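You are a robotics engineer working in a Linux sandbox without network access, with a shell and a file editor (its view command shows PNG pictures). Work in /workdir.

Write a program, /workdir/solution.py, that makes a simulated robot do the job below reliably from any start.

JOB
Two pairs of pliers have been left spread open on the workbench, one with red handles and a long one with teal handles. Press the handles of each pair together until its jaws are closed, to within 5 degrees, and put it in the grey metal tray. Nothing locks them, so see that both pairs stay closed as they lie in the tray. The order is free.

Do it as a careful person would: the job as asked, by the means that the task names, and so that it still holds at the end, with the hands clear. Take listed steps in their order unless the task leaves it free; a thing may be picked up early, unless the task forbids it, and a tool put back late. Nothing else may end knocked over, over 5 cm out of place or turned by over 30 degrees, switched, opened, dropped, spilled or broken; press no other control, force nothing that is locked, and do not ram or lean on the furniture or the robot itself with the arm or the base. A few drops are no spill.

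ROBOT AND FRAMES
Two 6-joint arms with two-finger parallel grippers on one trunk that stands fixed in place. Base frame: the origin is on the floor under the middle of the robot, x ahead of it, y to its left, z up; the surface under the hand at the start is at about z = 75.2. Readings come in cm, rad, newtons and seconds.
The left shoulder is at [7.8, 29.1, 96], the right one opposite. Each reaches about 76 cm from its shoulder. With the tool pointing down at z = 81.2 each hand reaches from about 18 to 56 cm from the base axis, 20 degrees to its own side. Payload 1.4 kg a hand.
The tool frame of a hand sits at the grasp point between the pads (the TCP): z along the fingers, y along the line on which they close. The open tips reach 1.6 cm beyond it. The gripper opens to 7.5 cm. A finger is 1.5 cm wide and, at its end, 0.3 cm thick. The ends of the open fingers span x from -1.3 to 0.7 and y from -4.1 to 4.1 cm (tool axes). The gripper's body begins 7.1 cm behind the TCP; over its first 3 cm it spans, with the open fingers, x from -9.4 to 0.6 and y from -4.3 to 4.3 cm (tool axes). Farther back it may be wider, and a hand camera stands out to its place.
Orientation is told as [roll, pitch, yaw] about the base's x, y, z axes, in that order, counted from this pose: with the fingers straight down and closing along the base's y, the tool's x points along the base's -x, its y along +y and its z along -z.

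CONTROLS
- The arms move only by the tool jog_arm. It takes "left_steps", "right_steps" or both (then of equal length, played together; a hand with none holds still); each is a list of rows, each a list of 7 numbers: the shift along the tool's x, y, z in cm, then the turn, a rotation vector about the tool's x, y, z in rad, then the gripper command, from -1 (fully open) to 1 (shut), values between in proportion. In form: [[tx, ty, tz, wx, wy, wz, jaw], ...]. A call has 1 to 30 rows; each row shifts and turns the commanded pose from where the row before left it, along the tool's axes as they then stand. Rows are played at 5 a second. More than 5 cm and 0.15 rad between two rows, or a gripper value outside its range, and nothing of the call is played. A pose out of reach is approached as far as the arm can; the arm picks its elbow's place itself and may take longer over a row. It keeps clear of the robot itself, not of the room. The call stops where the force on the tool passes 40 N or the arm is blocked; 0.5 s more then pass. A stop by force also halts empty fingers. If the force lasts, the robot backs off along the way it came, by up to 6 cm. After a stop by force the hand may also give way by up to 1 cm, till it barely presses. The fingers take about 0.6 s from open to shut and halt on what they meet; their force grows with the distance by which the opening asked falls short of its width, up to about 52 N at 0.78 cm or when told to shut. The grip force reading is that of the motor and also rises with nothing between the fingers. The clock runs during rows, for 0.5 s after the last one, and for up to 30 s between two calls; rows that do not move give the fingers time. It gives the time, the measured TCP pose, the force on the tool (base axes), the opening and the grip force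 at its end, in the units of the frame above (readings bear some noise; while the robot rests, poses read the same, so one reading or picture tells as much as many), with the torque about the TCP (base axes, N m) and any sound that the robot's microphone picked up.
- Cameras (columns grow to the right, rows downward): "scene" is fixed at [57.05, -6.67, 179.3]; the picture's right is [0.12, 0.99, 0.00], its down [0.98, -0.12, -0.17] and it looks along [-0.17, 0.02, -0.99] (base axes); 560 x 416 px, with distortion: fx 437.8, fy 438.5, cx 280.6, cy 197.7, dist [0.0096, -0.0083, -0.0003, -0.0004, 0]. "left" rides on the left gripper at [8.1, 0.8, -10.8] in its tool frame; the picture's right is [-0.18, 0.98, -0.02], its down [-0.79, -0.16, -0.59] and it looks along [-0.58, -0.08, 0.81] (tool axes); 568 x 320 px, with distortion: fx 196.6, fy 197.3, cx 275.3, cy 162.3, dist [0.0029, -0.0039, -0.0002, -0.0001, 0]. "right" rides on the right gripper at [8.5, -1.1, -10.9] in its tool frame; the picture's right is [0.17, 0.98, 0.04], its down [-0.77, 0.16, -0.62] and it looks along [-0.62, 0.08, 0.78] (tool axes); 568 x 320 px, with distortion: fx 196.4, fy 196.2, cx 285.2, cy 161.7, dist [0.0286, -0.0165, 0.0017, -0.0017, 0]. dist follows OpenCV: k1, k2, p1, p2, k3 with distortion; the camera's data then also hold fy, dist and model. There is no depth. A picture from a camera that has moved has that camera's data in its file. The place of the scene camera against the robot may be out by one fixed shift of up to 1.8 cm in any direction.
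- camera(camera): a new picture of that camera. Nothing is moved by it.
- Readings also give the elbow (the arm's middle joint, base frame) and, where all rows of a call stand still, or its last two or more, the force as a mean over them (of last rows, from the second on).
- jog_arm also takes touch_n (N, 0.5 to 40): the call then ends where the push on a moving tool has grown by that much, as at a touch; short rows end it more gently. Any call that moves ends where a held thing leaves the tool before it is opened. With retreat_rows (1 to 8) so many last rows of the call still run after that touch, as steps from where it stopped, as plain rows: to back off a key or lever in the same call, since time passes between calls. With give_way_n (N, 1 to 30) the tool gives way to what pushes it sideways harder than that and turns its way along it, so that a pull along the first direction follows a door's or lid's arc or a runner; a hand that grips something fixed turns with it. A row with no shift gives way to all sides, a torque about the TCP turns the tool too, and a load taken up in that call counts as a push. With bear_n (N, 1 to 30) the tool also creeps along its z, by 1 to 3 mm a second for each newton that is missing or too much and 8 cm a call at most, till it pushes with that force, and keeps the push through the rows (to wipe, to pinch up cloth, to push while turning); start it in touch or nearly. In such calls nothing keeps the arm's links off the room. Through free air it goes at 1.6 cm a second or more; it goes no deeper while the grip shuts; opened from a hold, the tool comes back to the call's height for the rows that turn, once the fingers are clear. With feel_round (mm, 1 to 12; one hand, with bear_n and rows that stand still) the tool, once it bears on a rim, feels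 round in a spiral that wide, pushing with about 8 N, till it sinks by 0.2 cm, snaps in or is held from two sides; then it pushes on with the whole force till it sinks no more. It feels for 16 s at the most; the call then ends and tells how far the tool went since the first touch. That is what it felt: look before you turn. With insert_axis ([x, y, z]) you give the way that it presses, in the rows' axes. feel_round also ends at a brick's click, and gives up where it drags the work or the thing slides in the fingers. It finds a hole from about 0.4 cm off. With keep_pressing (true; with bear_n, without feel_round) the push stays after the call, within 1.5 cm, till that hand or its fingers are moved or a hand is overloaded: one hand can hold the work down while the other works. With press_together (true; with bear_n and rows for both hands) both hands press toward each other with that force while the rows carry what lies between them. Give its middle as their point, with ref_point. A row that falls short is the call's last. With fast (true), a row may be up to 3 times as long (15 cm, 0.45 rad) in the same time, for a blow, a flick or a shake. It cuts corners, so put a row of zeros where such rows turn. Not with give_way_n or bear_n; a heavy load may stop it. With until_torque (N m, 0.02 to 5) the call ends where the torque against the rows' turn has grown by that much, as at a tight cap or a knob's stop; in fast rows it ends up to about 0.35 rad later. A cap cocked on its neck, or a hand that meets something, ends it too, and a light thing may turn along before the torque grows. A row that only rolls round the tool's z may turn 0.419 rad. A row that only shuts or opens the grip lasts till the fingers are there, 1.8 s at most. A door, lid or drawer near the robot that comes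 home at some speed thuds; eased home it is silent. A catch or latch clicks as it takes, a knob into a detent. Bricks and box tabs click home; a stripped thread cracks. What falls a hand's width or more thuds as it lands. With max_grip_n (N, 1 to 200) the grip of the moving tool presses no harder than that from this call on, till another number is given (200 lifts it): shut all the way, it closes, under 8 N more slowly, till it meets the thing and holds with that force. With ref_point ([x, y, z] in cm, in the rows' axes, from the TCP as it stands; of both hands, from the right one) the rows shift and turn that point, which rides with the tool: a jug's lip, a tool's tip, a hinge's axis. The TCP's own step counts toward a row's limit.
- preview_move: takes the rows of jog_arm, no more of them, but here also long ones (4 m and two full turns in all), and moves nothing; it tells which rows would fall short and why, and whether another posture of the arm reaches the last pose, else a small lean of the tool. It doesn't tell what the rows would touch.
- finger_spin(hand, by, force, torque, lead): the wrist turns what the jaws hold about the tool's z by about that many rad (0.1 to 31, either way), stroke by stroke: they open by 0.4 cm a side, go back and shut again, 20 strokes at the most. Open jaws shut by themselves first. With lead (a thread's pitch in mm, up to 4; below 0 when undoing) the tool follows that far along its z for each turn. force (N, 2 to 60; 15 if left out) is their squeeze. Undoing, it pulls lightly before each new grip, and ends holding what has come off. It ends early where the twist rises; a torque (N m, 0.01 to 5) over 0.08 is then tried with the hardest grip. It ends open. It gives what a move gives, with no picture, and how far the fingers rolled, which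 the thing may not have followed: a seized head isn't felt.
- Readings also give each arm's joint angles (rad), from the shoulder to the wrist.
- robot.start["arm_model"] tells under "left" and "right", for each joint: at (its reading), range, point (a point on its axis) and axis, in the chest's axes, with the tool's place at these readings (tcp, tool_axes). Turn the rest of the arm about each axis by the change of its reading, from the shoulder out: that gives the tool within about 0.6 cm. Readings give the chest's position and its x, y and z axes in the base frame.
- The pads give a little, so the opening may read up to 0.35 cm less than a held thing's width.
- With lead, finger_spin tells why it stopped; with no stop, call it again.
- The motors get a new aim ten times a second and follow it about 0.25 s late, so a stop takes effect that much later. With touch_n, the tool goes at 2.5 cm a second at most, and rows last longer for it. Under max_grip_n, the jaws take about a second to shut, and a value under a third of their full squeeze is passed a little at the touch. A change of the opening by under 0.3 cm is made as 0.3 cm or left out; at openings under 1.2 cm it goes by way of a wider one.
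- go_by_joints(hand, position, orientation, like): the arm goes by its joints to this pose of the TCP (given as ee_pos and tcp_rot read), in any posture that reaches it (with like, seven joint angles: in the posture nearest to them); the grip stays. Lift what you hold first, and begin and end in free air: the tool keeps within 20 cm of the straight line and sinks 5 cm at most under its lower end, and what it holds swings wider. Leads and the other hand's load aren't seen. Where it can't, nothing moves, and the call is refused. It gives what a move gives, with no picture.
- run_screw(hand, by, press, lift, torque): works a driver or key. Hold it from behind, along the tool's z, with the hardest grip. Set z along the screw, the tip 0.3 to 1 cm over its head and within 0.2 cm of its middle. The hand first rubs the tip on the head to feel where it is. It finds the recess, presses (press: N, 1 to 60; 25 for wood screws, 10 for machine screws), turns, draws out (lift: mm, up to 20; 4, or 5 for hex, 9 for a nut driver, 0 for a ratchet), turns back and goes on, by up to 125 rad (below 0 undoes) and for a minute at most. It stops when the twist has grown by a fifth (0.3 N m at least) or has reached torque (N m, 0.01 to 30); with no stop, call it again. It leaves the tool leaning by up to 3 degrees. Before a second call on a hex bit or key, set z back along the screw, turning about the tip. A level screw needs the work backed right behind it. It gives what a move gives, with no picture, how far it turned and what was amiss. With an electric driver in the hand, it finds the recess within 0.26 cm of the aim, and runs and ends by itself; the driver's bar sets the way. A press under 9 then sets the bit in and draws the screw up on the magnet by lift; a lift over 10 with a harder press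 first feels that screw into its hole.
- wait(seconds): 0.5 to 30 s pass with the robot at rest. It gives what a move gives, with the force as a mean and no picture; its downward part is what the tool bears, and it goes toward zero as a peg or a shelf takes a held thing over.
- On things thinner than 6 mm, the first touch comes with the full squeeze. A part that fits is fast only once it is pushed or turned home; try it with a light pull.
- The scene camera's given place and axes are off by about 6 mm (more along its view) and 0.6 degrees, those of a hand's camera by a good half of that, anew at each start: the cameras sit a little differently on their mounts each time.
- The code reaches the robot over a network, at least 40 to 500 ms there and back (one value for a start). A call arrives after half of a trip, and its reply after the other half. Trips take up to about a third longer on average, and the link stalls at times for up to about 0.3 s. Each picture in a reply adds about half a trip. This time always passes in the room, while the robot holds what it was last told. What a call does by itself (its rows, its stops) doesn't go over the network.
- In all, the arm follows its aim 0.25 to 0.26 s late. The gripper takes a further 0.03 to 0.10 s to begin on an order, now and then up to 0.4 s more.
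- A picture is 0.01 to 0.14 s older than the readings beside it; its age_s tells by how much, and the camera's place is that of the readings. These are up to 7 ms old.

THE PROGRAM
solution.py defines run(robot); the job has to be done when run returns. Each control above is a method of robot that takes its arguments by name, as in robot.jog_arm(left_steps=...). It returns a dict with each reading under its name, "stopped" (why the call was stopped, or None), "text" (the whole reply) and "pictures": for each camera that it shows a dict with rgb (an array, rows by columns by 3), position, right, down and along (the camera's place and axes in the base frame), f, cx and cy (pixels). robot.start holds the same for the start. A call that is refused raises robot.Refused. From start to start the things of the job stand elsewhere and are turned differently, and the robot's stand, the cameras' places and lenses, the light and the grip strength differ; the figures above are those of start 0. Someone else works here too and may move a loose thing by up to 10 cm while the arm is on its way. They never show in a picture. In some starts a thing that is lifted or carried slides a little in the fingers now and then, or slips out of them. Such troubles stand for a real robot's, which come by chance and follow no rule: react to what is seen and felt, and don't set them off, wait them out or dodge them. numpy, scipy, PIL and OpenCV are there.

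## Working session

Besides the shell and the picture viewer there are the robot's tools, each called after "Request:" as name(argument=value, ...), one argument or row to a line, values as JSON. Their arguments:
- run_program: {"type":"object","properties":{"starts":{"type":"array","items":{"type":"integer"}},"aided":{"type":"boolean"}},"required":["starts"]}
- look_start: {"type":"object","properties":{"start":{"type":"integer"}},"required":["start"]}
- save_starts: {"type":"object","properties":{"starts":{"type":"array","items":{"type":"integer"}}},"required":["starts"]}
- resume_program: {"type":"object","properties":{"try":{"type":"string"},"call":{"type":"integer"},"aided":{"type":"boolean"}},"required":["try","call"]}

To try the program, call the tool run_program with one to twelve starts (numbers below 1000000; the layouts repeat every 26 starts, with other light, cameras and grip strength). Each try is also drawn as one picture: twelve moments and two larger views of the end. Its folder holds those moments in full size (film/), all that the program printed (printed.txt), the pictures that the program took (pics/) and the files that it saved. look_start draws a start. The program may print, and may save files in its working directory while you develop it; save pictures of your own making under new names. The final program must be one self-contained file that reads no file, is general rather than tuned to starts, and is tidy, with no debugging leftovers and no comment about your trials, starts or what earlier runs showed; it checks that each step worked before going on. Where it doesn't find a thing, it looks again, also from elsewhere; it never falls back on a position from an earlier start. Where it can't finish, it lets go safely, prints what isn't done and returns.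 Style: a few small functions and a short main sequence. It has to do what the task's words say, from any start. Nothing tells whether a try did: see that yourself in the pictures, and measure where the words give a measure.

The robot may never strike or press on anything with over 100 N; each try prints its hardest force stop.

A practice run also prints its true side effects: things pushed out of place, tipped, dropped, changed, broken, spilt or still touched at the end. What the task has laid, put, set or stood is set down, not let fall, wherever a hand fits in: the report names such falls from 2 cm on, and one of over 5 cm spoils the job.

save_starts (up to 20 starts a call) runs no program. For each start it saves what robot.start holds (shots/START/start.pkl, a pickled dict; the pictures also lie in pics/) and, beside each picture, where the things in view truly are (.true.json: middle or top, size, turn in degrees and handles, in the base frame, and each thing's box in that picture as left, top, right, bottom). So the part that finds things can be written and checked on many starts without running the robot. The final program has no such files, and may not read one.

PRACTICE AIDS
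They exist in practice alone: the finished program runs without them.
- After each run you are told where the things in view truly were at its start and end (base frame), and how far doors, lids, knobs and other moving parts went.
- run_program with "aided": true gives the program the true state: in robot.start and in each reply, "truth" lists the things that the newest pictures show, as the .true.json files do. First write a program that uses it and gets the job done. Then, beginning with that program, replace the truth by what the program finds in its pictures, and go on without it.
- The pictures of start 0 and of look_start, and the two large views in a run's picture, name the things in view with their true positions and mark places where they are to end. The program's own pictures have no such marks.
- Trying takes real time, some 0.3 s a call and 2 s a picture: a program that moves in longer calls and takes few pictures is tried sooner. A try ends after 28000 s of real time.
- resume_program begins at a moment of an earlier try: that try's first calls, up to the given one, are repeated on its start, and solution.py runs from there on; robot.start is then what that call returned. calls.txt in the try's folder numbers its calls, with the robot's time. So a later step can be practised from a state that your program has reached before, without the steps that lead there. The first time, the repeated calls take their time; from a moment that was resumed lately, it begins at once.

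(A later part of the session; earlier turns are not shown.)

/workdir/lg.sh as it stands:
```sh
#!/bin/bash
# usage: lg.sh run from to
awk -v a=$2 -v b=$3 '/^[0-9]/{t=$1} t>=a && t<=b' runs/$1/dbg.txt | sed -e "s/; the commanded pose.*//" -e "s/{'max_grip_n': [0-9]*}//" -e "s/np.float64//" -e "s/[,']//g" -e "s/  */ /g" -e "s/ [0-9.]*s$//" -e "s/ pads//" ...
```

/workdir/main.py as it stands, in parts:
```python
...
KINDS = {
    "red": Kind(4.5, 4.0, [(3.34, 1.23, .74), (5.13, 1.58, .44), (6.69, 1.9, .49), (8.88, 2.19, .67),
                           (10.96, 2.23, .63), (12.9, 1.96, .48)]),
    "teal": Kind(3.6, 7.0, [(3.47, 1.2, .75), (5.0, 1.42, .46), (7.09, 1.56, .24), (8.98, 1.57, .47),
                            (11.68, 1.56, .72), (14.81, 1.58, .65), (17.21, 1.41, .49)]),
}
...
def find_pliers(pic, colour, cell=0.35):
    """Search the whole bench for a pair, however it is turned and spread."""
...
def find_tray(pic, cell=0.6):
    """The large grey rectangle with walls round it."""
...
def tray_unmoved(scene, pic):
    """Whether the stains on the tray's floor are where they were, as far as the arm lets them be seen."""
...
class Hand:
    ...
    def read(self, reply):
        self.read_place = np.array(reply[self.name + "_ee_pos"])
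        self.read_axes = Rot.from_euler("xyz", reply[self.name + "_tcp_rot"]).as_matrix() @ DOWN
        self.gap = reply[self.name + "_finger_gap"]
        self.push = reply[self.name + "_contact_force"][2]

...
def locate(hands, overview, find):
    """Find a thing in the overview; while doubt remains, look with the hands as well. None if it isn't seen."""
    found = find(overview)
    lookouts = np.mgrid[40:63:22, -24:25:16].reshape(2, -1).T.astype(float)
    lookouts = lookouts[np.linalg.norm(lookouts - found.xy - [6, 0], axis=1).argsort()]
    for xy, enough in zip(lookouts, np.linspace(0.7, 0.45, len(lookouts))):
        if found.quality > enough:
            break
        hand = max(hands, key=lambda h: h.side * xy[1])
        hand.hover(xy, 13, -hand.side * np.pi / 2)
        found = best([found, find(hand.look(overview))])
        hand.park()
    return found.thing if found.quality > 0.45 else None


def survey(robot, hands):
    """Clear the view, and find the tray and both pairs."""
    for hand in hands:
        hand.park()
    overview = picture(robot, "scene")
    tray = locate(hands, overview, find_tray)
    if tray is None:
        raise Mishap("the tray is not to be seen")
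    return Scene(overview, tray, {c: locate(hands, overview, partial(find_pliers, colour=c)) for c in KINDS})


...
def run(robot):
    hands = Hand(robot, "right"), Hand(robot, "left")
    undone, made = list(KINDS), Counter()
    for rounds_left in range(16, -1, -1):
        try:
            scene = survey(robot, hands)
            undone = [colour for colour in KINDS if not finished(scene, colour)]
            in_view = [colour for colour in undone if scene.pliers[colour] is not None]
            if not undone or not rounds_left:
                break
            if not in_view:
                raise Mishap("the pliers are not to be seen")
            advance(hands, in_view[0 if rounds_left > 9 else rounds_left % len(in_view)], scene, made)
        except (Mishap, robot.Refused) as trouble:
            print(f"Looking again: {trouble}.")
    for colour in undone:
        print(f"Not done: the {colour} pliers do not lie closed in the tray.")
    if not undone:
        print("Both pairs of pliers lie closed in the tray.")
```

View /workdir/runs/017_start1045/film.png

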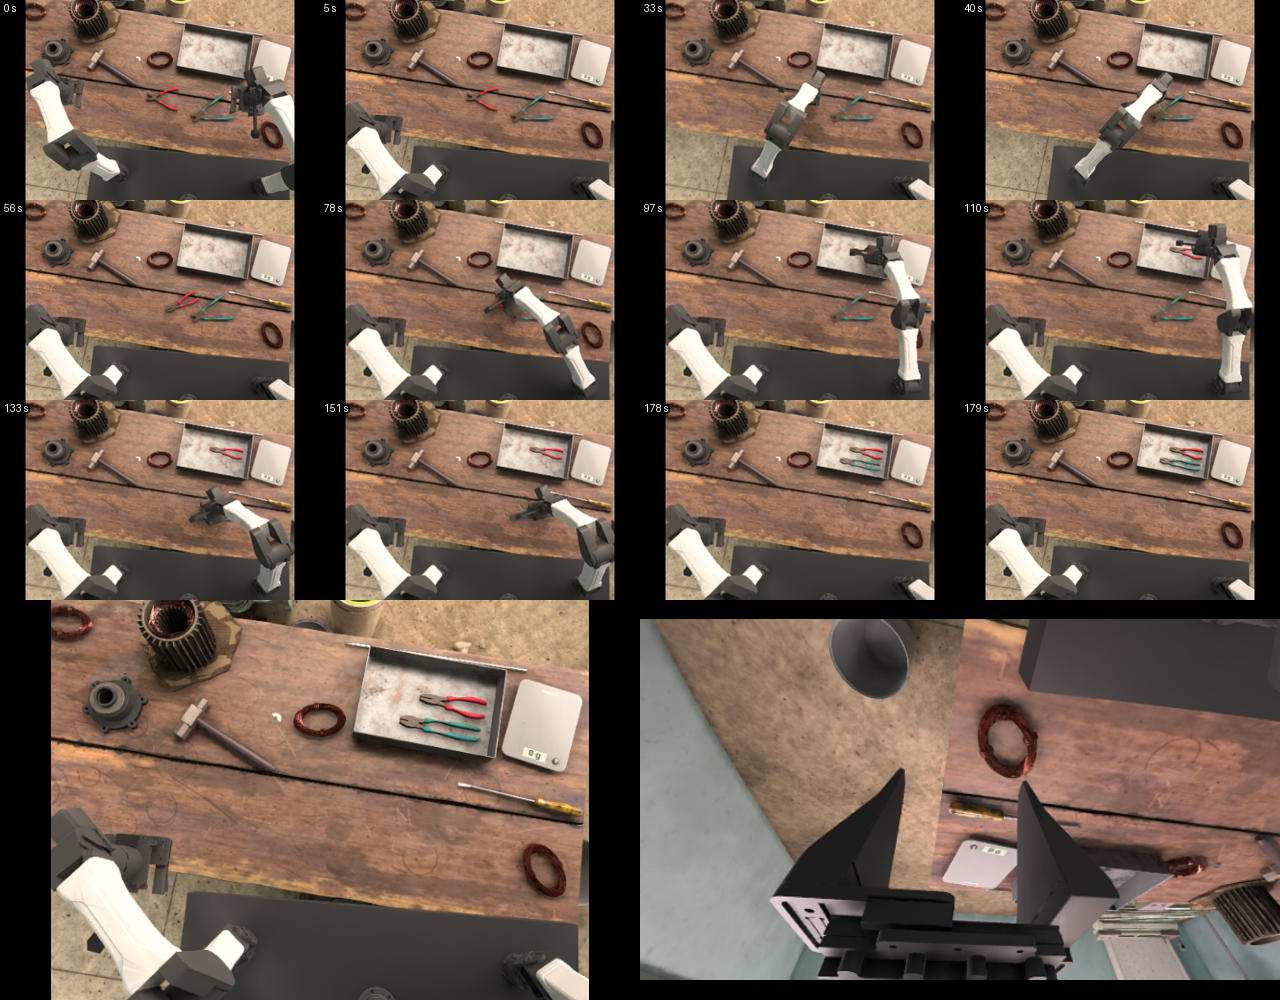

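```bash
cd /workdir; for s in 1045 1046 1053 1063 1052; do echo == $s; ./lg.sh 017_start$s 0 999 | grep "find_\|plan\|stroke\|>>>\|unmoved" | cut -c1-100; done
```

```text
== 1045
 find_tray (([ 68.36 -10.12]) (-6.0) ([12.15 18.05]) 0.95)
 find_pliers (([42.01 19.22 90.83 31.75]) 0.91)
 find_pliers (([ 34.06 -3.83 112.95 32.07]) 0.94)
 plan (red L 0 7.0 ([40. 5.5]) 120)
 tray_unmoved False
 tray_unmoved True
 find_tray (([ 68.36 -10.12]) (-6.0) ([12.15 18.05]) 0.94)
 find_pliers (([ 37.97 8.69 122.59 -0.77]) 0.89)
 find_pliers (([ 34.07 -3.82 112.89 32.08]) 0.94)
 plan (red R 0 48.9 ([ 68.72 -16.2 ]) 84)
 tray_unmoved True
 find_tray (([ 68.36 -10.12]) (-6.0) ([12.15 18.05]) 0.92)
 find_pliers (([ 70.11 -12.35 83.05 -0.71]) 0.92)
 find_pliers (([ 34.07 -3.79 112.85 31.98]) 0.94)
 plan (teal R 0 10.1 ([ 61.97 -13.48]) 84)
 tray_unmoved True
 find_tray (([ 68.36 -10.12]) (-6.0) ([12.15 18.05]) 0.92)
 find_pliers (([ 70.11 -12.35 83.08 -0.73]) 0.92)
 find_pliers (([63.67 -6.73 82.97 0.01]) 0.74)
>>> Both pairs of pliers lie closed in the tray.
== 1046
 find_tray (([65.33 -9.13]) (2.0) ([11.56 17.3 ]) 0.77)
 find_pliers (([40.1 16.33 96.53 32.22]) 0.81)
 find_pliers (([ 34.18 -8.26 122.52 32.06]) 0.96)
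 plan (red L 0 5.9 ([37. 7.]) 130)
>>> Looking again: the red pliers are no longer where they were.
 find_tray (([65.33 -9.13]) (2.0) ([11.56 17.3 ]) 0.77)
 find_pliers (([32.6 17.37 82.81 32.38]) 0.8)
 find_pliers (([ 34.19 -8.24 122.43 32.06]) 0.96)
 plan (red L 0 8.0 ([31.5 12.5]) 140)
 tray_unmoved False
 tray_unmoved True
 find_tray (([65.33 -9.13]) (2.0) ([11.56 17.3 ]) 0.77)
 find_pliers (([ 28.41 15.14 143.7 -0.6 ]) 0.91)
 find_pliers (([ 34.17 -8.25 122.54 32.02]) 0.96)
 plan (red R 0 31.1 ([ 66.5 -14.09]) 92)
 tray_unmoved True
 find_tray (([65.33 -9.13]) (2.0) ([11.56 17.3 ]) 0.75)
 find_pliers (([ 67.22 -10.28 90.17 -0.22]) 0.89)
 find_pliers (([ 34.18 -8.25 122.51 32.06]) 0.96)
 freeing_stroke Stroke(back=5.3 aside=0 shift=([-2.69 4.22]))
 find_tray (([65.33 -9.13]) (2.0) ([11.56 17.3 ]) 0.76)
 find_pliers (([ 67.21 -10.27 90.19 -0.18]) 0.89)
 find_pliers (([ 31.41 -4.39 127.89 31.42]) 0.95)
 plan (teal R 0 9.8 ([ 59.43 -12.33]) 92)
 tray_unmoved True
 find_tray (([65.33 -9.13]) (2.0) ([11.56 17.3 ]) 0.76)
 find_pliers (([ 67.22 -10.27 90.15 -0.23]) 0.89)
 find_pliers (([59.82 -5.17 91.18 -0.06]) 0.93)
>>> Both pairs of pliers lie closed in the tray.
== 1053
 find_tray (([65.47 -8.54]) (7.5) ([12.95 18.1 ]) 1.07)
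 find_pliers (([ 34.61 16.29 108.26 32.18]) 0.82)
 find_pliers (([ 32.16 -8.64 125.51 32.16]) 0.95)
 plan (red L 0 3.8 ([35. 7.5]) 130)
 tray_unmoved False
 tray_unmoved True
 find_tray (([65.47 -8.54]) (7.5) ([12.95 18.1 ]) 1.07)
 find_pliers (([ 32.26 10.77 132.16 -0.49]) 0.84)
 find_pliers (([ 32.15 -8.64 125.54 32.14]) 0.95)
 plan (red R 3 31.5 ([62.97 -4.83]) 127)
 tray_unmoved True
 find_tray (([65.47 -8.54]) (7.5) ([12.95 18.1 ]) 1.03)
 find_pliers (([ 61.44 -1.56 127.87 -0.32]) 0.94)
 find_pliers (([ 32.14 -8.63 125.54 32.08]) 0.95)
 plan (teal R 3 6.9 ([ 62.16 -14.02]) 127)
 tray_unmoved True
 find_tray (([65.47 -8.54]) (7.5) ([12.95 18.1 ]) 1.04)
 find_pliers (([ 61.45 -1.56 127.78 -0.28]) 0.95)
 find_pliers (([ 58.49 -8.51 127.99 0.19]) 0.84)
>>> Both pairs of pliers lie closed in the tray.
== 1063
 find_tray (([ 63.13 -12.24]) (-5.5) ([13.5 15.85]) 1.01)
 find_pliers (([ 37.37 12.73 104.8 32.16]) 0.93)
 find_pliers (([ 32.94 -12.25 109.57 32.33]) 0.94)
 plan (red L 0 5.1 ([34. 3.]) 130)
>>> Looking again: stopped in row 4 (left hand): the held thing L the tool
 find_tray (([ 63.13 -12.24]) (-5.5) ([13.5 15.85]) 1.01)
 find_pliers (([ 35.86 10.72 114.87 -0.37]) 0.93)
 find_pliers (([ 32.92 -12.23 109.6 32.23]) 0.95)
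 plan (red R 3 14.3 ([ 64.74 -16.42]) 104)
>>> Looking again: stopped in row 6 (R hand): the held thing L the tool
 find_tray (([ 63.13 -12.24]) (-5.5) ([13.5 15.85]) 1.01)
 find_pliers (([ 35.26 10. 114.87 -0.37]) 0.94)
 find_pliers (([ 32.93 -12.27 109.62 32.34]) 0.95)
 plan (red R 3 12.5 ([ 65.74 -16.51]) 114)
 tray_unmoved True
 find_tray (([ 63.13 -12.24]) (-5.5) ([13.5 15.85]) 0.97)
 find_pliers (([ 64.97 -13.13 113.92 -0.14]) 0.94)
 find_pliers (([ 32.93 -12.25 109.61 32.35]) 0.95)
 plan (teal R 0 1.1 ([ 56.97 -13.66]) 104)
 tray_unmoved True
 find_tray (([ 63.13 -12.24]) (-5.5) ([13.5 15.85]) 0.98)
 find_pliers (([ 64.98 -13.14 113.92 -0.14]) 0.94)
 find_pliers (([ 55.61 -6.75 103.95 0.15]) 0.87)
>>> Both pairs of pliers lie closed in the tray.
== 1052
 find_tray (([62.57 -6.09]) (-7.5) ([11. 18.3]) 0.95)
 find_pliers (([37.18 22.27 96.54 32.08]) 0.84)
 find_pliers (([31.86 -4.06 98.88 31.97]) 0.92)
 plan (red L 0 7.7 ([33. 12.5]) 140)
 tray_unmoved False
 tray_unmoved True
 find_tray (([62.57 -6.09]) (-7.5) ([11. 18.3]) 0.95)
 find_pliers (([ 29.93 14.98 141.69 -0.8 ]) 0.83)
 find_pliers (([31.86 -4.07 98.9 31.97]) 0.92)
 plan (red R 0 14.9 ([ 63.77 -12.3 ]) 92)
 tray_unmoved True
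 find_tray (([62.88 -3.61]) (-8.0) ([11. 15.73]) 0.83)
 find_pliers (([63.95 -8.46 92.21 -0.28]) 0.84)
 find_pliers (([31.87 -4.1 98.85 32.01]) 0.92)
 Ring_stroke Stroke(back=5.0 aside=0 shift=([-0.69 4.95]))
 find_tray (([62.6 -6.06]) (-8.0) ([11. 18.2]) 0.89)
 find_pliers (([62.61 -5.13 95.6 1.25]) 0.89)
 find_pliers (([31.85 -4.08 98.9 31.96]) 0.92)
 freeing_stroke Stroke(back=5.3 aside=0 shift=([-1.24 7.9 ]))
 find_tray (([62.61 -6.01]) (-8.0) ([11. 18.15]) 0.89)
 find_pliers (([62.62 -5.14 95.54 1.15]) 0.89)
 find_pliers (([ 30.2 2.94 107.41 30.99]) 0.91)
 plan (teal R 3 27.0 ([ 56.96 -10.26]) 92)
 tray_unmoved True
 find_tray (([62.65 -5.96]) (-7.5) ([11. 18.1]) 0.91)
 find_pliers (([62.64 -5.11 95.46 1.17]) 0.89)
 find_pliers (([56.44 -2.87 92.5 0.42]) 0.84)
>>> Both pairs of pliers lie closed in the tray.
```

```bash
cd /workdir && ./lg.sh 017_start1063 20 130 | grep -v "pose_error\|PIC\|find_" | cut -c1-110; ls runs/017_start1063/pics/*.png | tr '\n' ' ' | sed 's#runs/017_start1063/pics/##g'
```

```text
22.0 L 12 [37.37 9.41] h 7.80 [-74.9 -0.2 0.3] gap 7.51 0.1 F [-6.1 4.9 0.0] 
 fit red 0.85 [ 37.39 12.73 104.39 32.17]
24.6 L 4 [38.56 9.22] h 3.20 [-76. 0.1 -0.7] gap 7.51 0.0 F [2.6 -1.9 0.3] 
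 fit red 0.81 [ 37.35 12.75 104.7 31.82]
26.9 L 2 [38.29 9.6 ] h 2.22 [-76.1 -0.2 -0.1] gap 7.51 0.0 F [0.5 -0.2 2.3] 
28.7 L 5 [38.14 9.79] h 0.29 [-74.8 -0.1 0.4] gap 7.48 0.1 F [-0.5 -0.4 5.7] 
30.0 L 2 [38.07 9.66] h 0.23 [-74.9 0.2 0.6] gap 7.48 0.1 F [-2.1 1.7 9.7] 
34.5 L 3 [38.11 9.54] h 0.24 [-75. 0.2 0.4] gap 3.98 15.7 F [0.9 -0.7 10.2] 
 fit red 0.75 [ 36.98 13.11 107.55 -0.1 ]
37.0 L 3 [38.11 9.5 ] h 0.26 [-75.2 0.1 0.5] gap 3.94 53.8 F [0.4 -0.6 10.0] 
38.5 L 3 [37.52 10.09] h 1.13 [-75.3 -1.2 1.6] gap 3.94 53.6 F [1.2 -1.3 -5.0] 
40.0 L 3 [38. 9.55] h 4.42 [-75.2 -0.4 -0.1] gap 3.94 53.9 F [-1.0 0.6 -5.6] 
>>> Looking again: stopped in row 4 (left hand): the held thing L the tool
43.5 L 3 [34.81 3.05] h 12.30 [-51.3 -0.2 0.8] gap 0.0 43.3 F [-1.6 1.3 -1.9] 
47.0 L 13 [17.91 49.96] h 23.12 [ 0.1 -0.1 -0.6] gap 7.51 0.1 F [-2.7 -4.7 -3.6] 
 plan (red R 3 14.3 ([ 64.74 -16.42]) 104)
64.8 R 16 [37.77 6.81] h 8.27 [114.2 -0.4 -0.2] gap 7.51 0.1 F [-7.0 -11.4 -0.7] 
 fit red 0.96 [ 35.84 10.78 114.58 -0.19]
67.5 R 4 [37.67 7.58] h 3.20 [114.7 -0.5 -0. ] gap 7.51 0.0 F [3.1 3.4 1.6] 
 fit red 0.97 [ 35.86 10.78 114.52 -0.16]
69.6 R 2 [37.13 6.73] h 1.23 [114.6 0.7 0.7] gap 7.51 0.0 F [1.7 2.2 -0.7] 
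70.9 R 2 [37.56 7.33] h 2.45 [114.8 -0. -0.1] gap 7.51 0.0 F [-3.7 -5.6 -1.3] 
71.9 R 1 [37.36 6.93] h 1.69 [114.6 0.6 0. ] gap 7.51 0.1 F [3.5 4.3 -0.4] 
73.0 R 1 [37.44 7.15] h 2.03 [114.7 0.3 -0.1] gap 7.51 0.1 F [-5.4 -6.9 -1.0] 
74.9 R 5 [37.86 7.65] h 0.95 [114.7 -1.3 -0.8] gap 7.51 0.1 F [1.0 2.3 1.0] 
76.3 R 3 [37.68 7.38] h 0.17 [114.4 -0.6 -0.3] gap 7.51 0.0 F [-0.8 -0.9 3.7] 
77.5 R 2 [37.7 7.36] h 0.13 [114.4 -0.6 -0.3] gap 7.51 0.1 F [1.0 2.6 6.5] 
81.8 R 3 [37.45 7.14] h 0.13 [114.2 -0. -0.2] gap 3.94 15.3 F [-1.6 -1.7 4.9] 
 fit red 0.97 [ 35.7 10.72 114.31 -0.08]
84.1 R 3 [37.32 7.31] h 0.18 [114.6 0.1 -0.2] gap 3.88 53.5 F [-2.1 -0.7 6.9] 
>>> Looking again: stopped in row 6 (R hand): the held thing L the tool
88.2 R 4 [36.88 6.47] h 12.07 [114.8 -0.9 0.6] gap 0.0 43.3 F [-0.6 0.1 -2.1] 
92.2 R 16 [ 18.17 -49.87] h 22.95 [ 0.1 0.5 -1. ] gap 7.48 0.0 F [-1.7 4.1 -2.8] 
 plan (red R 3 12.5 ([ 65.74 -16.51]) 114)
109.7 R 16 [37.34 6.73] h 8.77 [114.1 -0.4 -0.6] gap 7.48 0.1 F [-8.2 -11.0 -1.1] 
 fit red 0.97 [ 35.23 10.05 114.64 -0.2 ]
112.2 R 4 [36.93 6.46] h 3.24 [114.9 -0.6 -0.4] gap 7.48 0.2 F [1.9 2.8 1.5] 
 fit red 0.97 [ 35.24 10.04 114.65 -0.15]
114.4 R 2 [36.76 6.13] h 1.89 [114.8 0.7 0.3] gap 7.48 0.1 F [-5.9 -9.8 1.0] 
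115.5 R 1 [36.71 6.3 ] h 1.85 [114.8 0.5 0.4] gap 7.48 0.1 F [-4.4 -6.8 -0.5] 
116.5 R 1 [36.84 6.42] h 1.90 [114.8 0.2 0.1] gap 7.48 0.0 F [-1.2 -0.1 0.6] 
118.2 R 4 [37.1 6.69] h 0.17 [114.7 -0.9 -0.5] gap 7.48 0.0 F [-0.3 -0.6 2.4] 
119.4 R 2 [37.08 6.7 ] h 0.14 [114.8 -0.9 -0.5] gap 7.48 0.1 F [1.2 1.9 4.0] 
123.4 R 3 [36.82 6.47] h 0.14 [114.6 -0.1 -0.1] gap 3.94 15.5 F [-0.2 -0.3 4.7] 
 fit red 0.97 [ 35.17 10.02 114.53 -0.11]
125.7 R 3 [36.78 6.57] h 0.18 [114.8 -0. -0.1] gap 3.88 53.9 F [-1.1 -1.5 4.7] 
127.8 R 6 [36.33 5.85] h 5.35 [114.8 2.5 1.4] gap 3.88 53.7 F [-0.8 -0.1 -6.3] 
129.2 R 3 [36.72 6.55] h 8.41 [114.9 0.3 -0.2] gap 3.88 53.3 F [-3.8 -5.9 -5.6] 
000_left.png 000_right.png 000_scene.png 004_scene.png 007_left.png 009_left.png 016_left.png 025_scene.png 028_right.png 030_right.png 042_right.png 048_scene.png 051_right.png 053_right.png 062_right.png 069_right.png 087_scene.png 090_right.png 092_right.png 098_right.png 103_right.png 110_right.png 117_right.png 133_scene.png 
```

```bash
cd /workdir && python3 - <<'E'
s=open('main.py').read()
def rep(a,b):
    global s
    assert s.count(a)==1,(s.count(a),a)
    s=s.replace(a,b)
rep("np.linspace(0.7, 0.45,","np.linspace(0.78, 0.45,")
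rep('''def survey(robot, hands):
    """Clear the view, and find the tray and both pairs."""''','''def survey(robot, hands, last):
    """Clear the view, and find both pairs, and the tray unless it is still seen where it last was."""''')
rep("    tray = locate(hands, overview, find_tray)\n","    tray = last.tray if last and tray_unmoved(last, overview) else locate(hands, overview, find_tray)\n")
rep("undone, made = list(KINDS), Counter()","scene, undone, made = None, list(KINDS), Counter()")
rep("scene = survey(robot, hands)","scene = survey(robot, hands, scene)")
open('main.py','w').write(s)
E
awk 'length>120{print FILENAME": "FNR": "$0}' main.py
cat main.py dbg.py > solution.py; cat >> solution.py <<'E'
_loc=locate;_N=[0]
def locate(hands,overview,find):
    if find is find_tray: return _loc(hands,overview,find)
    _N[0]+=1
    if _N[0]!=6: return _loc(hands,overview,find)
    def f(pic):
        find_pliers(pic,'red');find_tray(pic)
        return find(pic)._replace(quality=.2)
    _loc(hands,overview,f)
    return _loc(hands,overview,find)
E
```

```text
main.py: 355:     """TCP and axes for pads over xy and the lower tip at a height, the tool's x toward the heading and leant about it."""
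main.py: 526:     own = (off_handles(colour, pose, xy) < 0.9) | (np.linalg.norm((xy - pose[:2]) @ turn(pose[2]) / [6, 3.5], axis=-1) < 1)
```

Request:
run_program(
  starts=[16,1],
  aided=true,
)

```text
start 16: the program ran to its end; ended at 363 s after 142 calls; force stops 0; side effects: none; picture: runs/018_start16/film.png
truly, at the start (base frame, cm): combination pliers handle middle [35.6, 11.2, 75.4], turned to 32.0 degrees (shut 0.0, open 32.0); combination pliers middle [31.8, 9.2, 75.4], turned 99.0 degrees; copper scrap tray top [63.5, -12.0, 74.9], turned 88.0 degrees; long pliers handle middle [35.5, -16.5, 75.4], turned to 32.0 degrees (shut 0.0, open 32.0); long pliers middle [30.7, -17.9, 75.4], turned 82.0 degrees; bent washer's raised half middle [53.4, 23.6, 74.9], turned to 0.0 degrees (shut 0.0, open 30.0); bent washer middle [54.3, 24.6, 74.9], turned 50.0 degrees; copper scrap tray middle [63.5, -12.0, 77.2], turned 88.0 degrees; long screwdriver middle [39.4, -38.8, 75.7], turned 109.0 degrees; tied copper hank middle [18.1, -42.5, 75.8], turned 94.0 degrees; tied copper hank middle [62.1, 18.1, 75.8], turned 76.0 degrees; steel hammer middle [48.1, 31.7, 76.2], turned 47.0 degrees; long steel drift middle [76.3, -16.5, 80.2], turned 88.0 degrees
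truly, at the end (base frame, cm): combination pliers handle middle [63.9, -15.1, 75.6], turned to -0.0 degrees (shut 0.0, open 32.0); combination pliers middle [62.1, -15.2, 75.6], turned 88.0 degrees; copper scrap tray top [63.5, -12.0, 74.9], turned 88.0 degrees; long pliers handle middle [56.6, -16.4, 75.6], turned to -0.0 degrees (shut 0.0, open 32.0); long pliers middle [55.4, -17.1, 75.6], turned 88.0 degrees; tied copper hank middle [18.1, -42.5, 75.8], turned 94.0 degrees; long screwdriver middle [39.4, -38.8, 75.7], turned 109.0 degrees; steel hammer middle [48.1, 31.7, 76.2], turned 47.0 degrees; bearing housing middle [49.7, 69.9, 78.2], turned 29.0 degrees; scrap scale tare button middle [56.4, -56.4, 76.6], slid to -0.0 (shut 0.0, open 0.2)
truly, parts that move: combination pliers handle turns from 0 (shut) to 32 (open) degrees: 32 at the start, -0 to 32 on the way, -0 at the end; long pliers handle turns from 0 (shut) to 32 (open) degrees: 32 at the start, -0 to 32 on the way, -0 at the end; bent washer's raised half turns from 0 (shut) to 30 (open) degrees: 0 at the start, 0 to 0 on the way, 0 at the end; scrap scale tare button slides from 0 (shut) to 2 (open) mm: -0 at the start, -0 to -0 on the way, -0 at the end
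Looking again: the red pliers are no longer where they were.
Both pairs of pliers lie closed in the tray.

start 1: the program ran to its end; ended at 443 s after 186 calls; force stops 2, the hardest at 45 N; side effects: none; picture: runs/018_start1/film.png
truly, at the start (base frame, cm): combination pliers handle middle [35.6, 16.8, 76.2], turned to 32.0 degrees (shut 0.0, open 32.0); combination pliers middle [31.7, 15.0, 76.2], turned 98.0 degrees; copper scrap tray top [61.4, -5.8, 75.7], turned 81.0 degrees; long pliers handle middle [35.7, -10.1, 76.2], turned to 32.0 degrees (shut 0.0, open 32.0); long pliers middle [31.2, -12.3, 76.2], turned 91.0 degrees; bent washer's raised half middle [52.6, 28.3, 75.7], turned to 0.0 degrees (shut 0.0, open 30.0); bent washer middle [52.6, 29.6, 75.7], turned 91.0 degrees; long screwdriver middle [41.4, -32.3, 76.5], turned 83.0 degrees; tied copper hank middle [22.8, -40.9, 76.6], turned 58.0 degrees; steel hammer middle [40.3, 37.0, 76.8], turned 34.0 degrees; copper scrap tray middle [61.4, -5.8, 78.2], turned 81.0 degrees; tied copper hank middle [63.0, 25.2, 76.6], turned 55.0 degrees
truly, at the end (base frame, cm): combination pliers handle middle [64.5, -9.9, 76.5], turned to 0.0 degrees (shut 0.0, open 32.0); combination pliers middle [62.7, -10.0, 76.5], turned 90.0 degrees; copper scrap tray top [61.4, -5.8, 75.7], turned 81.0 degrees; long pliers handle middle [56.4, -6.1, 76.5], turned to -0.0 degrees (shut 0.0, open 32.0); long pliers middle [55.2, -6.8, 76.5], turned 92.0 degrees; tied copper hank middle [22.8, -40.9, 76.6], turned 58.0 degrees; long screwdriver middle [41.4, -32.3, 76.5], turned 83.0 degrees; steel hammer middle [40.3, 37.0, 76.8], turned 34.0 degrees; scrap scale tare button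 middle [52.2, -45.7, 77.4], slid to -0.0 (shut 0.0, open 0.2)
truly, parts that move: combination pliers handle turns from 0 (shut) to 32 (open) degrees: 32 at the start, -0 to 32 on the way, 0 at the end; long pliers handle turns from 0 (shut) to 32 (open) degrees: 32 at the start, -0 to 32 on the way, -0 at the end; bent washer's raised half turns from 0 (shut) to 30 (open) degrees: 0 at the start, 0 to 0 on the way, 0 at the end; scrap scale tare button slides from 0 (shut) to 2 (open) mm: -0 at the start, -0 to -0 on the way, -0 at the end
Looking again: the red pliers are no longer where they were.
Looking again: stopped in row 8 (right hand): the force on the tool passed its limit at 40
Looking again: stopped in row 8 (right hand): the force on the tool passed its limit at 45
Both pairs of pliers lie closed in the tray.
```

```bash
cd /workdir && r=$(ls -d runs/*_start16 | tail -1); ./lg.sh $(basename $r) 0 999 | awk '/find_pliers/{n++} n>=6 && n<=25' | grep -v "PIC [RL]" | cut -c1-130 | grep -v "\[ *1[78]"
```

```text
 find_pliers (([ 28.87 14.08 131.77 -0.72]) 0.86)
 find_tray (([ 62.92 -11.72]) (-3.0) ([13.2 18.2]) 0.95)
 find_pliers (([ 31.03 -10.3 96.74 31.87]) 0.93)
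89.0 R 12 [ 39.61 -23.92] h 13.33 [-89.4 0.3 0.4] gap 7.51 0.0 F [-3.1 -0.9 -2.1] 
 pose_error [-0.94 0.39 0.75 0.4 0.02 -3.15]
 fit red 0.0 [ 31.46 -13.2 96. 16. ]
 fit red 0.0 [ 32.4 -13.5 90. 16. ]
 fit red 0.0 [ 28.78 -13. 102. 32. ]
 fit red 0.0 [ 34.15 -12.45 90. 32. ]
 fit red 0.0 [ 29.71 -12.15 96. 32. ]
 fit red 0.0 [ 31.81 -15.3 96. 24. ]
 fit red 0.0 [ 30.88 -13.7 102. 16. ]
 fit red 0.0 [ 33.34 -13.9 84. 16. ]
 find_pliers (([ 31.46 -13.2 96. 16. ]) 0.0)
 find_tray (([ 66.52 -18.01]) (87.0) ([11.56 15.73]) 0.54)
 fit teal 0.83 [ 31.13 -10.35 96.56 32.01]
 fit teal 0.83 [ 31.13 -10.35 96.55 32. ]
 fit teal 0.83 [ 31.13 -10.35 96.56 32. ]
 fit teal 0.83 [ 31.15 -10.36 96.49 32.04]
 fit teal 0.47 [ 31.15 -10.38 93.54 26.2 ]
 fit teal 0.33 [ 27.04 -34.38 244.41 31.63]
 fit teal 0.8 [ 31.16 -10.36 96.42 32.07]
 fit teal 0.81 [ 31.15 -10.35 96.48 32.01]
 find_pliers (([ 31.15 -10.36 96.49 32.04]) 0.83)
104.3 R 17 [40. -7.76] h 13.79 [-89.4 1.2 -0.1] gap 7.51 0.0 F [-1.8 -2.0 -0.5] 
 pose_error [-0.77 0.26 0.63 0.16 0.45 -3.07]
 fit red 0.3 [ 30.69 -10.68 94.13 16.35]
 fit red 0.0 [29.36 -9.7 96. 24. ]
 fit red 0.19 [ 30.03 -12.26 106.11 5.14]
 fit red 0.25 [ 31.41 -11.96 94.8 11.8 ]
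 fit red 0.0 [ 28.43 -9.85 102. 24. ]
 fit red 0.0 [ 29.36 -11.1 96. 32. ]
 fit red 0.2 [ 30.55 -11.4 105.33 -1.31]
 fit red 0.0 [ 32.94 -11.48 114. 0. ]
 find_pliers (([ 30.69 -10.68 94.13 16.35]) 0.3)
 find_tray (([ 63.75 -12.77]) (-2.5) ([12.65 15.73]) 0.47)
 fit teal 0.74 [ 31.02 -10.4 96.81 32.1 ]
 fit teal 0.74 [ 31.02 -10.39 96.79 32.06]
 fit teal 0.74 [ 31.01 -10.39 96.87 32.02]
 fit teal 0.75 [ 31.02 -10.38 96.81 32.01]
 fit teal 0.74 [ 31.02 -10.38 96.82 32.02]
 fit teal 0.74 [ 31.03 -10.4 96.72 32.2 ]
 fit teal 0.36 [ 33.64 -9.17 118.58 9.4 ]
 fit teal 0.57 [ 31.02 -10.36 96.7 32.16]
 find_pliers (([ 31.02 -10.38 96.81 32.01]) 0.75)
120.0 R 18 [ 62.06 -23.98] h 13.72 [-89.7 18.6 0.4] gap 7.51 0.1 F [-13.2 -1.7 -2.0] 
 pose_error [-0.98 -0.16 0.74 1.33 0.44 -2.74]
 fit red 0.0 [ 37.77 -34.35 78. 32. ]
 fit red 0.0 [ 36.49 -34.2 84. 32. ]
 fit red 0.0 [ 38.68 -34.94 72. 32. ]
 fit red 0.0 [ 44.07 -20.35 78. 16. ]
 fit red 0.0 [ 44.98 -20.24 72. 16. ]
 fit red 0.3 [ 59.67 -29.85 60.9 19.85]
 fit red 0.0 [ 45.05 -39.74 240. 32. ]
 fit red 0.0 [ 35.67 -36.45 78. 24. ]
 find_pliers (([ 59.67 -29.85 60.9 19.85]) 0.3)
 find_tray (([ 62.36 -17.9 ]) (-92.5) ([11.56 13.6 ]) 0.64)
 fit teal 0.22 [ 36.21 -53.05 243.21 20.57]
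 fit teal 0.25 [ 34.07 -30.06 87.62 32.38]
 fit teal 0.25 [ 39.38 -49.78 296.2 21.75]
 fit teal 0.24 [ 39.37 -49.73 300.9 31.11]
 fit teal 0.23 [ 38.49 -28.25 175.31 2.41]
 fit teal 0.24 [ 38.99 -48.88 288.24 7.45]
 fit teal 0.2 [ 36.39 -52.71 246.42 27.8 ]
 fit teal 0.22 [ 38.06 -27.8 172.73 0.66]
 find_pliers (([ 34.07 -30.06 87.62 32.38]) 0.25)
137.0 R 21 [61.88 -7.85] h 13.58 [-90. 26.2 0.5] gap 7.51 0.1 F [-14.6 -6.0 -2.3] 
 pose_error [-0.72 -0.08 0.49 0.96 0.93 -2.47]
 fit red 0.0 [ 40.78 -31.76 288. 0. ]
 fit red 0.0 [ 39.87 -32.7 282. 0. ]
 fit red 0.0 [ 41.66 -31.42 294. 0. ]
 fit red 0.0 [ 38.94 -33.2 276. 0. ]
 fit red 0.0 [ 38. -34.65 270. 0. ]
 fit red 0.0 [ 37.06 -14.95 96. 0. ]
 fit red 0.0 [ 36.13 -14.75 102. 0. ]
 fit red 0.0 [ 43.55 -32.74 300. 0. ]
 find_pliers (([ 40.78 -31.76 288. 0. ]) 0.0)
 find_tray (([ 62.58 -13.69]) (-2.5) ([13.65 15.73]) 0.66)
 fit teal 0.28 [ 40.63 -34.91 292.6 5.26]
 fit teal 0.29 [ 40.59 -34.89 290.51 1.4 ]
 fit teal 0.28 [ 40.55 -34.7 300.05 20.19]
 fit teal 0.28 [ 43.51 -33.53 272.9 34.59]
 fit teal 0.28 [ 32. -10.97 105.99 7.43]
 fit teal 0.29 [ 40.6 -34.88 298.39 17. ]
 fit teal 0.27 [ 31.95 -10.9 104.85 9.88]
 fit teal 0.29 [ 40.61 -34.88 303.9 27.99]
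 find_pliers (([ 40.59 -34.89 290.51 1.4 ]) 0.29)
153.2 L 17 [39.86 8.34] h 13.88 [88.7 -0.2 0.8] gap 7.51 0.1 F [-5.7 5.3 -1.2] [left hand out of reach approached as far as the ar
 pose_error [-0.69 1.25 0.18 1.86 1.59 -0.42]
 fit red 0.8 [ 28.85 14.16 131.82 -0.84]
 fit red 0.8 [ 28.85 14.16 131.82 -0.84]
 fit red 0.8 [ 28.85 14.16 131.79 -0.86]
 fit red 0.48 [ 41.46 0.35 312.78 -1.75]
 fit red 0.81 [ 28.84 14.16 131.85 -0.85]
 fit red 0.5 [ 41.48 -0.07 311.39 -1.4 ]
 fit red 0.49 [ 41.58 0.19 312.71 -1.62]
 fit red 0.8 [ 28.85 14.16 131.83 -0.84]
 find_pliers (([ 28.84 14.16 131.85 -0.85]) 0.81)
 find_tray (([90.66 33.04]) (1.0) ([ 8.35 15.73]) 0.54)
 fit teal 0.29 [ 37.9 8.48 316.36 1.59]
 fit teal 0.29 [ 37.87 8.45 316.16 1.55]
 fit teal 0.26 [ 38.04 7.7 314.52 1.45]
 fit teal 0.37 [ 38.17 5.82 294.18 37.03]
 fit teal 0.28 [ 39.22 5.43 301.98 26.16]
 fit teal 0.23 [ 38. 5.87 310.24 3.12]
 fit teal 0.13 [ 35.17 4.23 321.41 18.47]
 fit teal 0.0 [ 30.26 13.62 138. 8. ]
 find_pliers (([ 38.17 5.82 294.18 37.03]) 0.37)
170.2 L 21 [61.99 7.74] h 13.73 [ 90. -24.6 0.9] gap 7.51 0.1 F [-2.0 1.3 0.5] 
 pose_error [-0.79 0.88 -0.2 1.4 2.02 -0.42]
 fit red 0.33 [68.54 23.07 28.36 32.92]
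 fit red 0.32 [68.61 22.95 27.29 32.93]
 fit red 0.33 [68.14 24.56 38.79 28.99]
 fit red 0.32 [68.45 23.03 28.35 33.78]
 fit red 0.32 [ 62.18 10.82 284.23 39.13]
 fit red 0.34 [69.16 22.72 24.62 31.9 ]
 fit red 0.32 [68.47 22.6 25.13 35.35]
 fit red 0.24 [ 62.76 11.6 268.81 1.96]
 find_pliers (([69.16 22.72 24.62 31.9 ]) 0.34)
 find_tray (([62.95 -5.2 ]) (-92.5) ([11.56 13.7 ]) 0.51)
 fit teal 0.42 [ 61.8 16.1 271.38 23.62]
 fit teal 0.26 [ 49.24 24.05 145.05 2.49]
 fit teal 0.36 [ 59.02 30.5 116.07 34.08]
 fit teal 0.0 [ 63.94 12.43 318. 0. ]
 fit teal 0.09 [65.19 31.01 67.16 15.21]
 fit teal 0.0 [ 63.97 12.11 312. 8. ]
 fit teal 0.0 [ 65.46 9.02 342. 32. ]
 fit teal 0.0 [ 64.64 12.78 318. 8. ]
 find_pliers (([ 61.8 16.1 271.38 23.62]) 0.42)
185.5 L 12 [39.4 24.14] h 13.09 [89.6 0.1 0.5] gap 7.51 0.1 F [-8.3 2.2 -1.6] 
 pose_error [-0.71 0.85 0.48 0.33 1.85 -0.35]
 fit red 0.42 [65.83 26.59 64.24 17.56]
 fit red 0.43 [ 59.8 10.21 256.78 18.18]
 fit red 0.39 [65.28 26.58 67.76 16. ]
 fit red 0.4 [66.26 26.29 58.9 22.82]
 fit red 0.43 [ 59.72 10.21 256.01 18.11]
 fit red 0.41 [ 59.87 10.24 257.37 18.88]
 fit red 0.35 [66.02 25.51 62.19 14.25]
 fit red 0.37 [ 58.51 25.48 119.81 33.18]
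 find_pliers (([ 59.72 10.21 256.01 18.11]) 0.43)
 find_tray (([56.97 51.26]) (1.0) ([11.56 15.73]) 0.51)
 fit teal 0.0 [ 9.07 25.75 282. 32. ]
 fit teal 0.0 [ 10. 30.1 270. 0. ]
 fit teal 0.0 [ 9.98 26.34 288. 32. ]
 fit teal 0.0 [65.6 29.74 60. 16. ]
 fit teal 0.0 [ 9.77 23.65 282. 24. ]
 fit teal 0.0 [67.09 29.58 54. 16. ]
 fit teal 0.0 [ 12.82 34.04 252. 32. ]
 fit teal 0.0 [ 30.25 35.16 300. 32. ]
 find_pliers (([ 9.07 25.75 282. 32. ]) 0.0)
201.9 L 18 [62.39 24.21] h 14.44 [ 89.7 -17.5 -0.2] gap 7.51 0.0 F [-15.3 1.0 -3.8] 
 pose_error [-0.65 0.77 0.13 -0.2 2.27 -0.39]
 fit red 0.39 [63.09 27.76 79.54 13.86]
 fit red 0.43 [64.3 28.32 74. 15.47]
 fit red 0.4 [62.65 27.58 81.64 13.34]
 fit red 0.4 [62.33 27.59 86.02 18.44]
 fit red 0.45 [64.49 28.31 72.71 15.83]
 fit red 0.41 [62.08 27.67 87.39 18.39]
 fit red 0.44 [64.27 28.32 74.13 15.58]
 fit red 0.46 [64.5 28.35 72.84 15.67]
 find_pliers (([64.5 28.35 72.84 15.67]) 0.46)
 find_tray (([53.85 49.46]) (-91.5) ([11.56 12.65]) 0.52)
 fit teal 0.23 [ 59.79 6.94 261.15 0.51]
 fit teal 0.21 [ 59.77 6.02 261.72 0.33]
 fit teal 0.19 [63.14 27.27 80.82 -1.87]
 fit teal 0.25 [62.3 28.49 86.08 0.08]
 fit teal 0.2 [ 57.11 6.98 249.86 1.23]
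 fit teal 0.25 [63.04 27.97 78.36 3.85]
 fit teal 0.0 [67.44 33.43 54. 0. ]
 fit teal 0.21 [ 66.42 24.95 340.61 34.27]
 find_pliers (([62.3 28.49 86.08 0.08]) 0.25)
 find_pliers (([ 31.03 -10.3 96.74 31.87]) 0.93)
 plan (red R 0 12.9 ([ 61.66 -14.65]) 87)
224.7 R 17 [30.86 11.29] h 8.46 [-48.1 0.1 0.4] gap 7.51 0.1 F [-6.7 -10.7 -0.8] 
 pose_error [-0.47 0.39 0.26 -0.35 0.25 -3.08]
 fit red 0.87 [ 28.98 14. 131.79 -0.48]
226.9 R 4 [31.86 11.26] h 3.18 [-48.4 0.4 -0.5] gap 7.51 0.1 F [-0.6 -0.8 2.8] 
 pose_error [-0.61 0.41 0.28 -0.37 0.28 -2.9 ]
 fit red 0.8 [ 29.02 13.95 131.79 -0.36]
228.7 R 2 [31.75 10.99] h 2.21 [-48.4 0.3 0.1] gap 7.51 0.0 F [2.1 3.3 1.0] 
230.4 R 5 [31.74 11.01] h 0.11 [-48. 0.2 0.3] gap 7.49 0.1 F [-2.7 -3.5 4.7] 
231.5 R 2 [31.7 11.04] h 0.08 [-47.9 0.2 0.2] gap 7.49 0.1 F [-4.0 -6.5 5.2] 
235.7 R 3 [31.74 11.11] h 0.08 [-47.9 0.3 0.7] gap 3.96 14.9 F [-3.8 -4.8 5.9] 
 pose_error [-0.58 0.29 0.34 -0.37 0.23 -2.98]
 fit red 0.73 [ 29.03 13.93 132.2 -0.67]
237.6 R 3 [31.77 10.99] h 0.14 [-48. 0.3 0.6] gap 3.92 48.8 F [-2.2 -3.7 5.9] 
239.5 R 6 [31.27 10.01] h 4.33 [-48. -3.9 -1.3] gap 3.92 49.3 F [-1.0 -1.2 -5.2] 
240.8 R 3 [31.73 10.69] h 8.31 [-48.2 -0.2 -0.7] gap 3.92 49.0 F [5.4 5.6 -4.7] 
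244.7 R 16 [ 60.71 -14.21] h 8.80 [-93.2 14.5 2. ] gap 3.91 49.4 F [-15.4 -3.4 -4.0] 
245.6 R 1 [ 61.44 -14.72] h 8.37 [-93.2 15.7 -0.2] gap 3.91 49.2 F [-10.7 -3.5 -4.2] 
 pose_error [-0.83 -0.18 0.49 0.87 0.89 -2.87]
247.3 R 2 [ 62.12 -14.58] h 7.15 [-93. 14.4 0. ] gap 3.91 49.2 F [2.4 -0.4 -1.8] 
 tray_unmoved True
248.8 R 4 [ 62.06 -14.54] h 3.06 [-93. 14.4 0.2] gap 3.91 48.9 F [1.9 -0.1 0.7] 
249.7 R 1 [ 61.42 -14.78] h 1.84 [-92.9 13.2 -0.4] gap 3.91 49.0 F [-14.3 -3.8 -1.8] 
250.6 R 1 [ 61.52 -14.75] h 1.77 [-92.9 13.5 -0.2] gap 3.91 49.4 F [8.6 1.3 -4.0] 
251.5 R 1 [ 61.39 -14.76] h 1.76 [-92.9 13.3 -0.3] gap 3.91 49.6 F [2.7 -0.1 -5.2] 
253.0 R 4 [ 62.07 -14.49] h 1.08 [-93.1 13.6 0.3] gap 3.91 48.8 F [-15.4 -3.8 -1.4] 
254.5 R 3 [ 62.08 -14.55] h 0.45 [-93.2 12.7 0.2] gap 3.91 49.1 F [5.3 1.7 -3.0] 
255.7 R 2 [ 62.06 -14.54] h 0.34 [-93.2 13. 0.3] gap 3.91 48.7 F [-2.3 -0.1 3.6] 
257.9 R 3 [ 62.25 -14.59] h 0.47 [-93.3 13.3 0.2] gap 4.32 0.4 F [1.7 0.0 0.6] 
259.4 R 3 [ 62.33 -14.52] h 0.41 [-93.3 13.5 0.2] gap 5.42 0.0 F [0.1 0.3 0.6] 
261.3 R 6 [ 62.13 -14.44] h 3.54 [-93.5 15.5 1.1] gap 5.42 0.0 F [5.9 1.7 -0.9] 
262.9 R 4 [ 62.12 -14.48] h 12.76 [-93.1 19.6 -0.3] gap 5.42 0.0 F [-2.1 -1.6 -3.0] 
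 PIC scene (comb [63.1 -10.5 75.6] -0.0 ) (comb [62.1 -15.2 75.6] 88.0 0) (long [32.1 -10.9 75.3] 32.0 ) (long [30.7 -17.9 75.4] 8
 tray_unmoved True
 find_pliers (([ 62.14 -10.39 87.07 -0.4 ]) 0.91)
```

```bash
cd /workdir && ls && ./lg.sh 018_start1 0 999 | grep -v "pose_error\|PIC\| fit" | grep -B8 -A4 "force on" | cut -c1-330
```

```text
F.npy
a.png
b.png
cache.pkl
cache.py
cache2.pkl
core.py
dbg.py
exp2.py
explib.py
find.py
fitmodel.py
fv.py
fv2.py
fv3.py
fv4.py
har.py
kin.py
lg.sh
m1.png
m2.png
m2.py
m3.png
main.py
main_v1.py
main_v2.py
mk.sh
montage.py
pics
reg.py
runs
shots
solution.py
start0
t1.py
t2.py
t3.py
t4.py
t5.py
t6.py
t7.py
t8.py
tops.py
tv.py
util.py
 freeing_stroke Stroke(back=5.3 aside=0 shift=([-1.35 4.81]))
333.1 R 3 [ 18.3 -49.8] h 23.48 [ 0.2 -0.4 -1.1] gap 0.03 0.1 F [1.6 -1.6 0.9] 
336.2 R 12 [ 32.36 -11.32] h 8.16 [-74.4 -0.4 0.2] gap 0.03 0.1 F [-3.7 -2.6 -0.2] 
338.4 R 4 [ 32.96 -10.83] h 3.17 [-74. 0.8 -0.2] gap 0.03 0.0 F [-1.3 -0.4 2.6] 
340.2 R 2 [ 32.43 -11.15] h 2.10 [-74.2 -0.2 0. ] gap 0.03 0.1 F [-2.2 -0.6 2.1] 
341.9 R 5 [ 32.62 -10.96] h 0.57 [-73.9 0.1 0.1] gap 0.03 0.1 F [-3.4 -2.4 8.7] 
342.9 R 2 [ 32.61 -10.96] h 0.53 [-73.8 -0. 0.7] gap 0.03 0.1 F [-1.9 -2.5 14.5] 
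345.4 R 9 [ 32.35 -10.65] h 0.66 [-75.9 -0.1 -8.8] gap 0.01 0.1 F [0.1 -14.5 17.4] 
>>> Looking again: stopped in row 8 (R hand): the force on the tool passed its limit at 40 N (the readings are from after the stop)
349.2 R 5 [31.56 -8.78] h 12.34 [-75.2 -0.6 1. ] gap 0.03 0.1 F [-0.6 0.9 -2.8] 
352.3 R 12 [ 18.15 -49.66] h 22.91 [-0.2 0.8 -0.7] gap 7.5 0.1 F [-2.4 4.3 -3.0] 
 tray_unmoved True
 find_pliers (([63.52 -6.84 88.92 -0.07]) 0.95)
--
 freeing_stroke Stroke(back=5.3 aside=0 shift=([-1.36 4.81]))
362.1 R 3 [ 18.13 -49.7 ] h 22.96 [ 0. 1. -0.3] gap 0.0 0.1 F [0.1 -0.9 -0.4] 
365.2 R 12 [ 32.71 -11.51] h 8.10 [-74.2 -0. -0.6] gap 0.0 0.1 F [-4.6 -3.6 -0.1] 
367.4 R 4 [ 33.07 -10.96] h 3.02 [-74.1 1. 0.1] gap 0.0 0.1 F [1.9 0.2 0.9] 
368.9 R 1 [ 32.49 -11.2 ] h 2.13 [-74.2 -0.3 0.2] gap 0.0 0.0 F [-3.3 -2.8 2.4] 
370.6 R 5 [ 32.49 -11. ] h 0.64 [-74. -0.3 0.2] gap 0.0 0.1 F [-1.7 -4.1 10.1] 
371.7 R 2 [ 32.51 -11.01] h 0.59 [-74. -0.2 0.2] gap 0.0 0.1 F [-1.1 -3.4 18.4] 
374.2 R 9 [ 32.27 -10.74] h 0.70 [-76.1 -0.5 -9.2] gap 0.0 0.1 F [-0.1 -14.1 19.5] 
>>> Looking again: stopped in row 8 (R hand): the force on the tool passed its limit at 45 N (the readings are from after the stop)
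378.5 R 5 [31.29 -7.66] h 12.45 [-75.1 -0.6 1. ] gap 0.0 0.1 F [0.5 0.6 -1.1] 
381.6 R 12 [ 18.46 -49.75] h 23.08 [-0.2 0.8 -0.7] gap 7.48 0.1 F [-2.7 5.6 -3.1] 
 tray_unmoved True
 find_pliers (([63.52 -6.84 88.96 -0.07]) 0.95)
```

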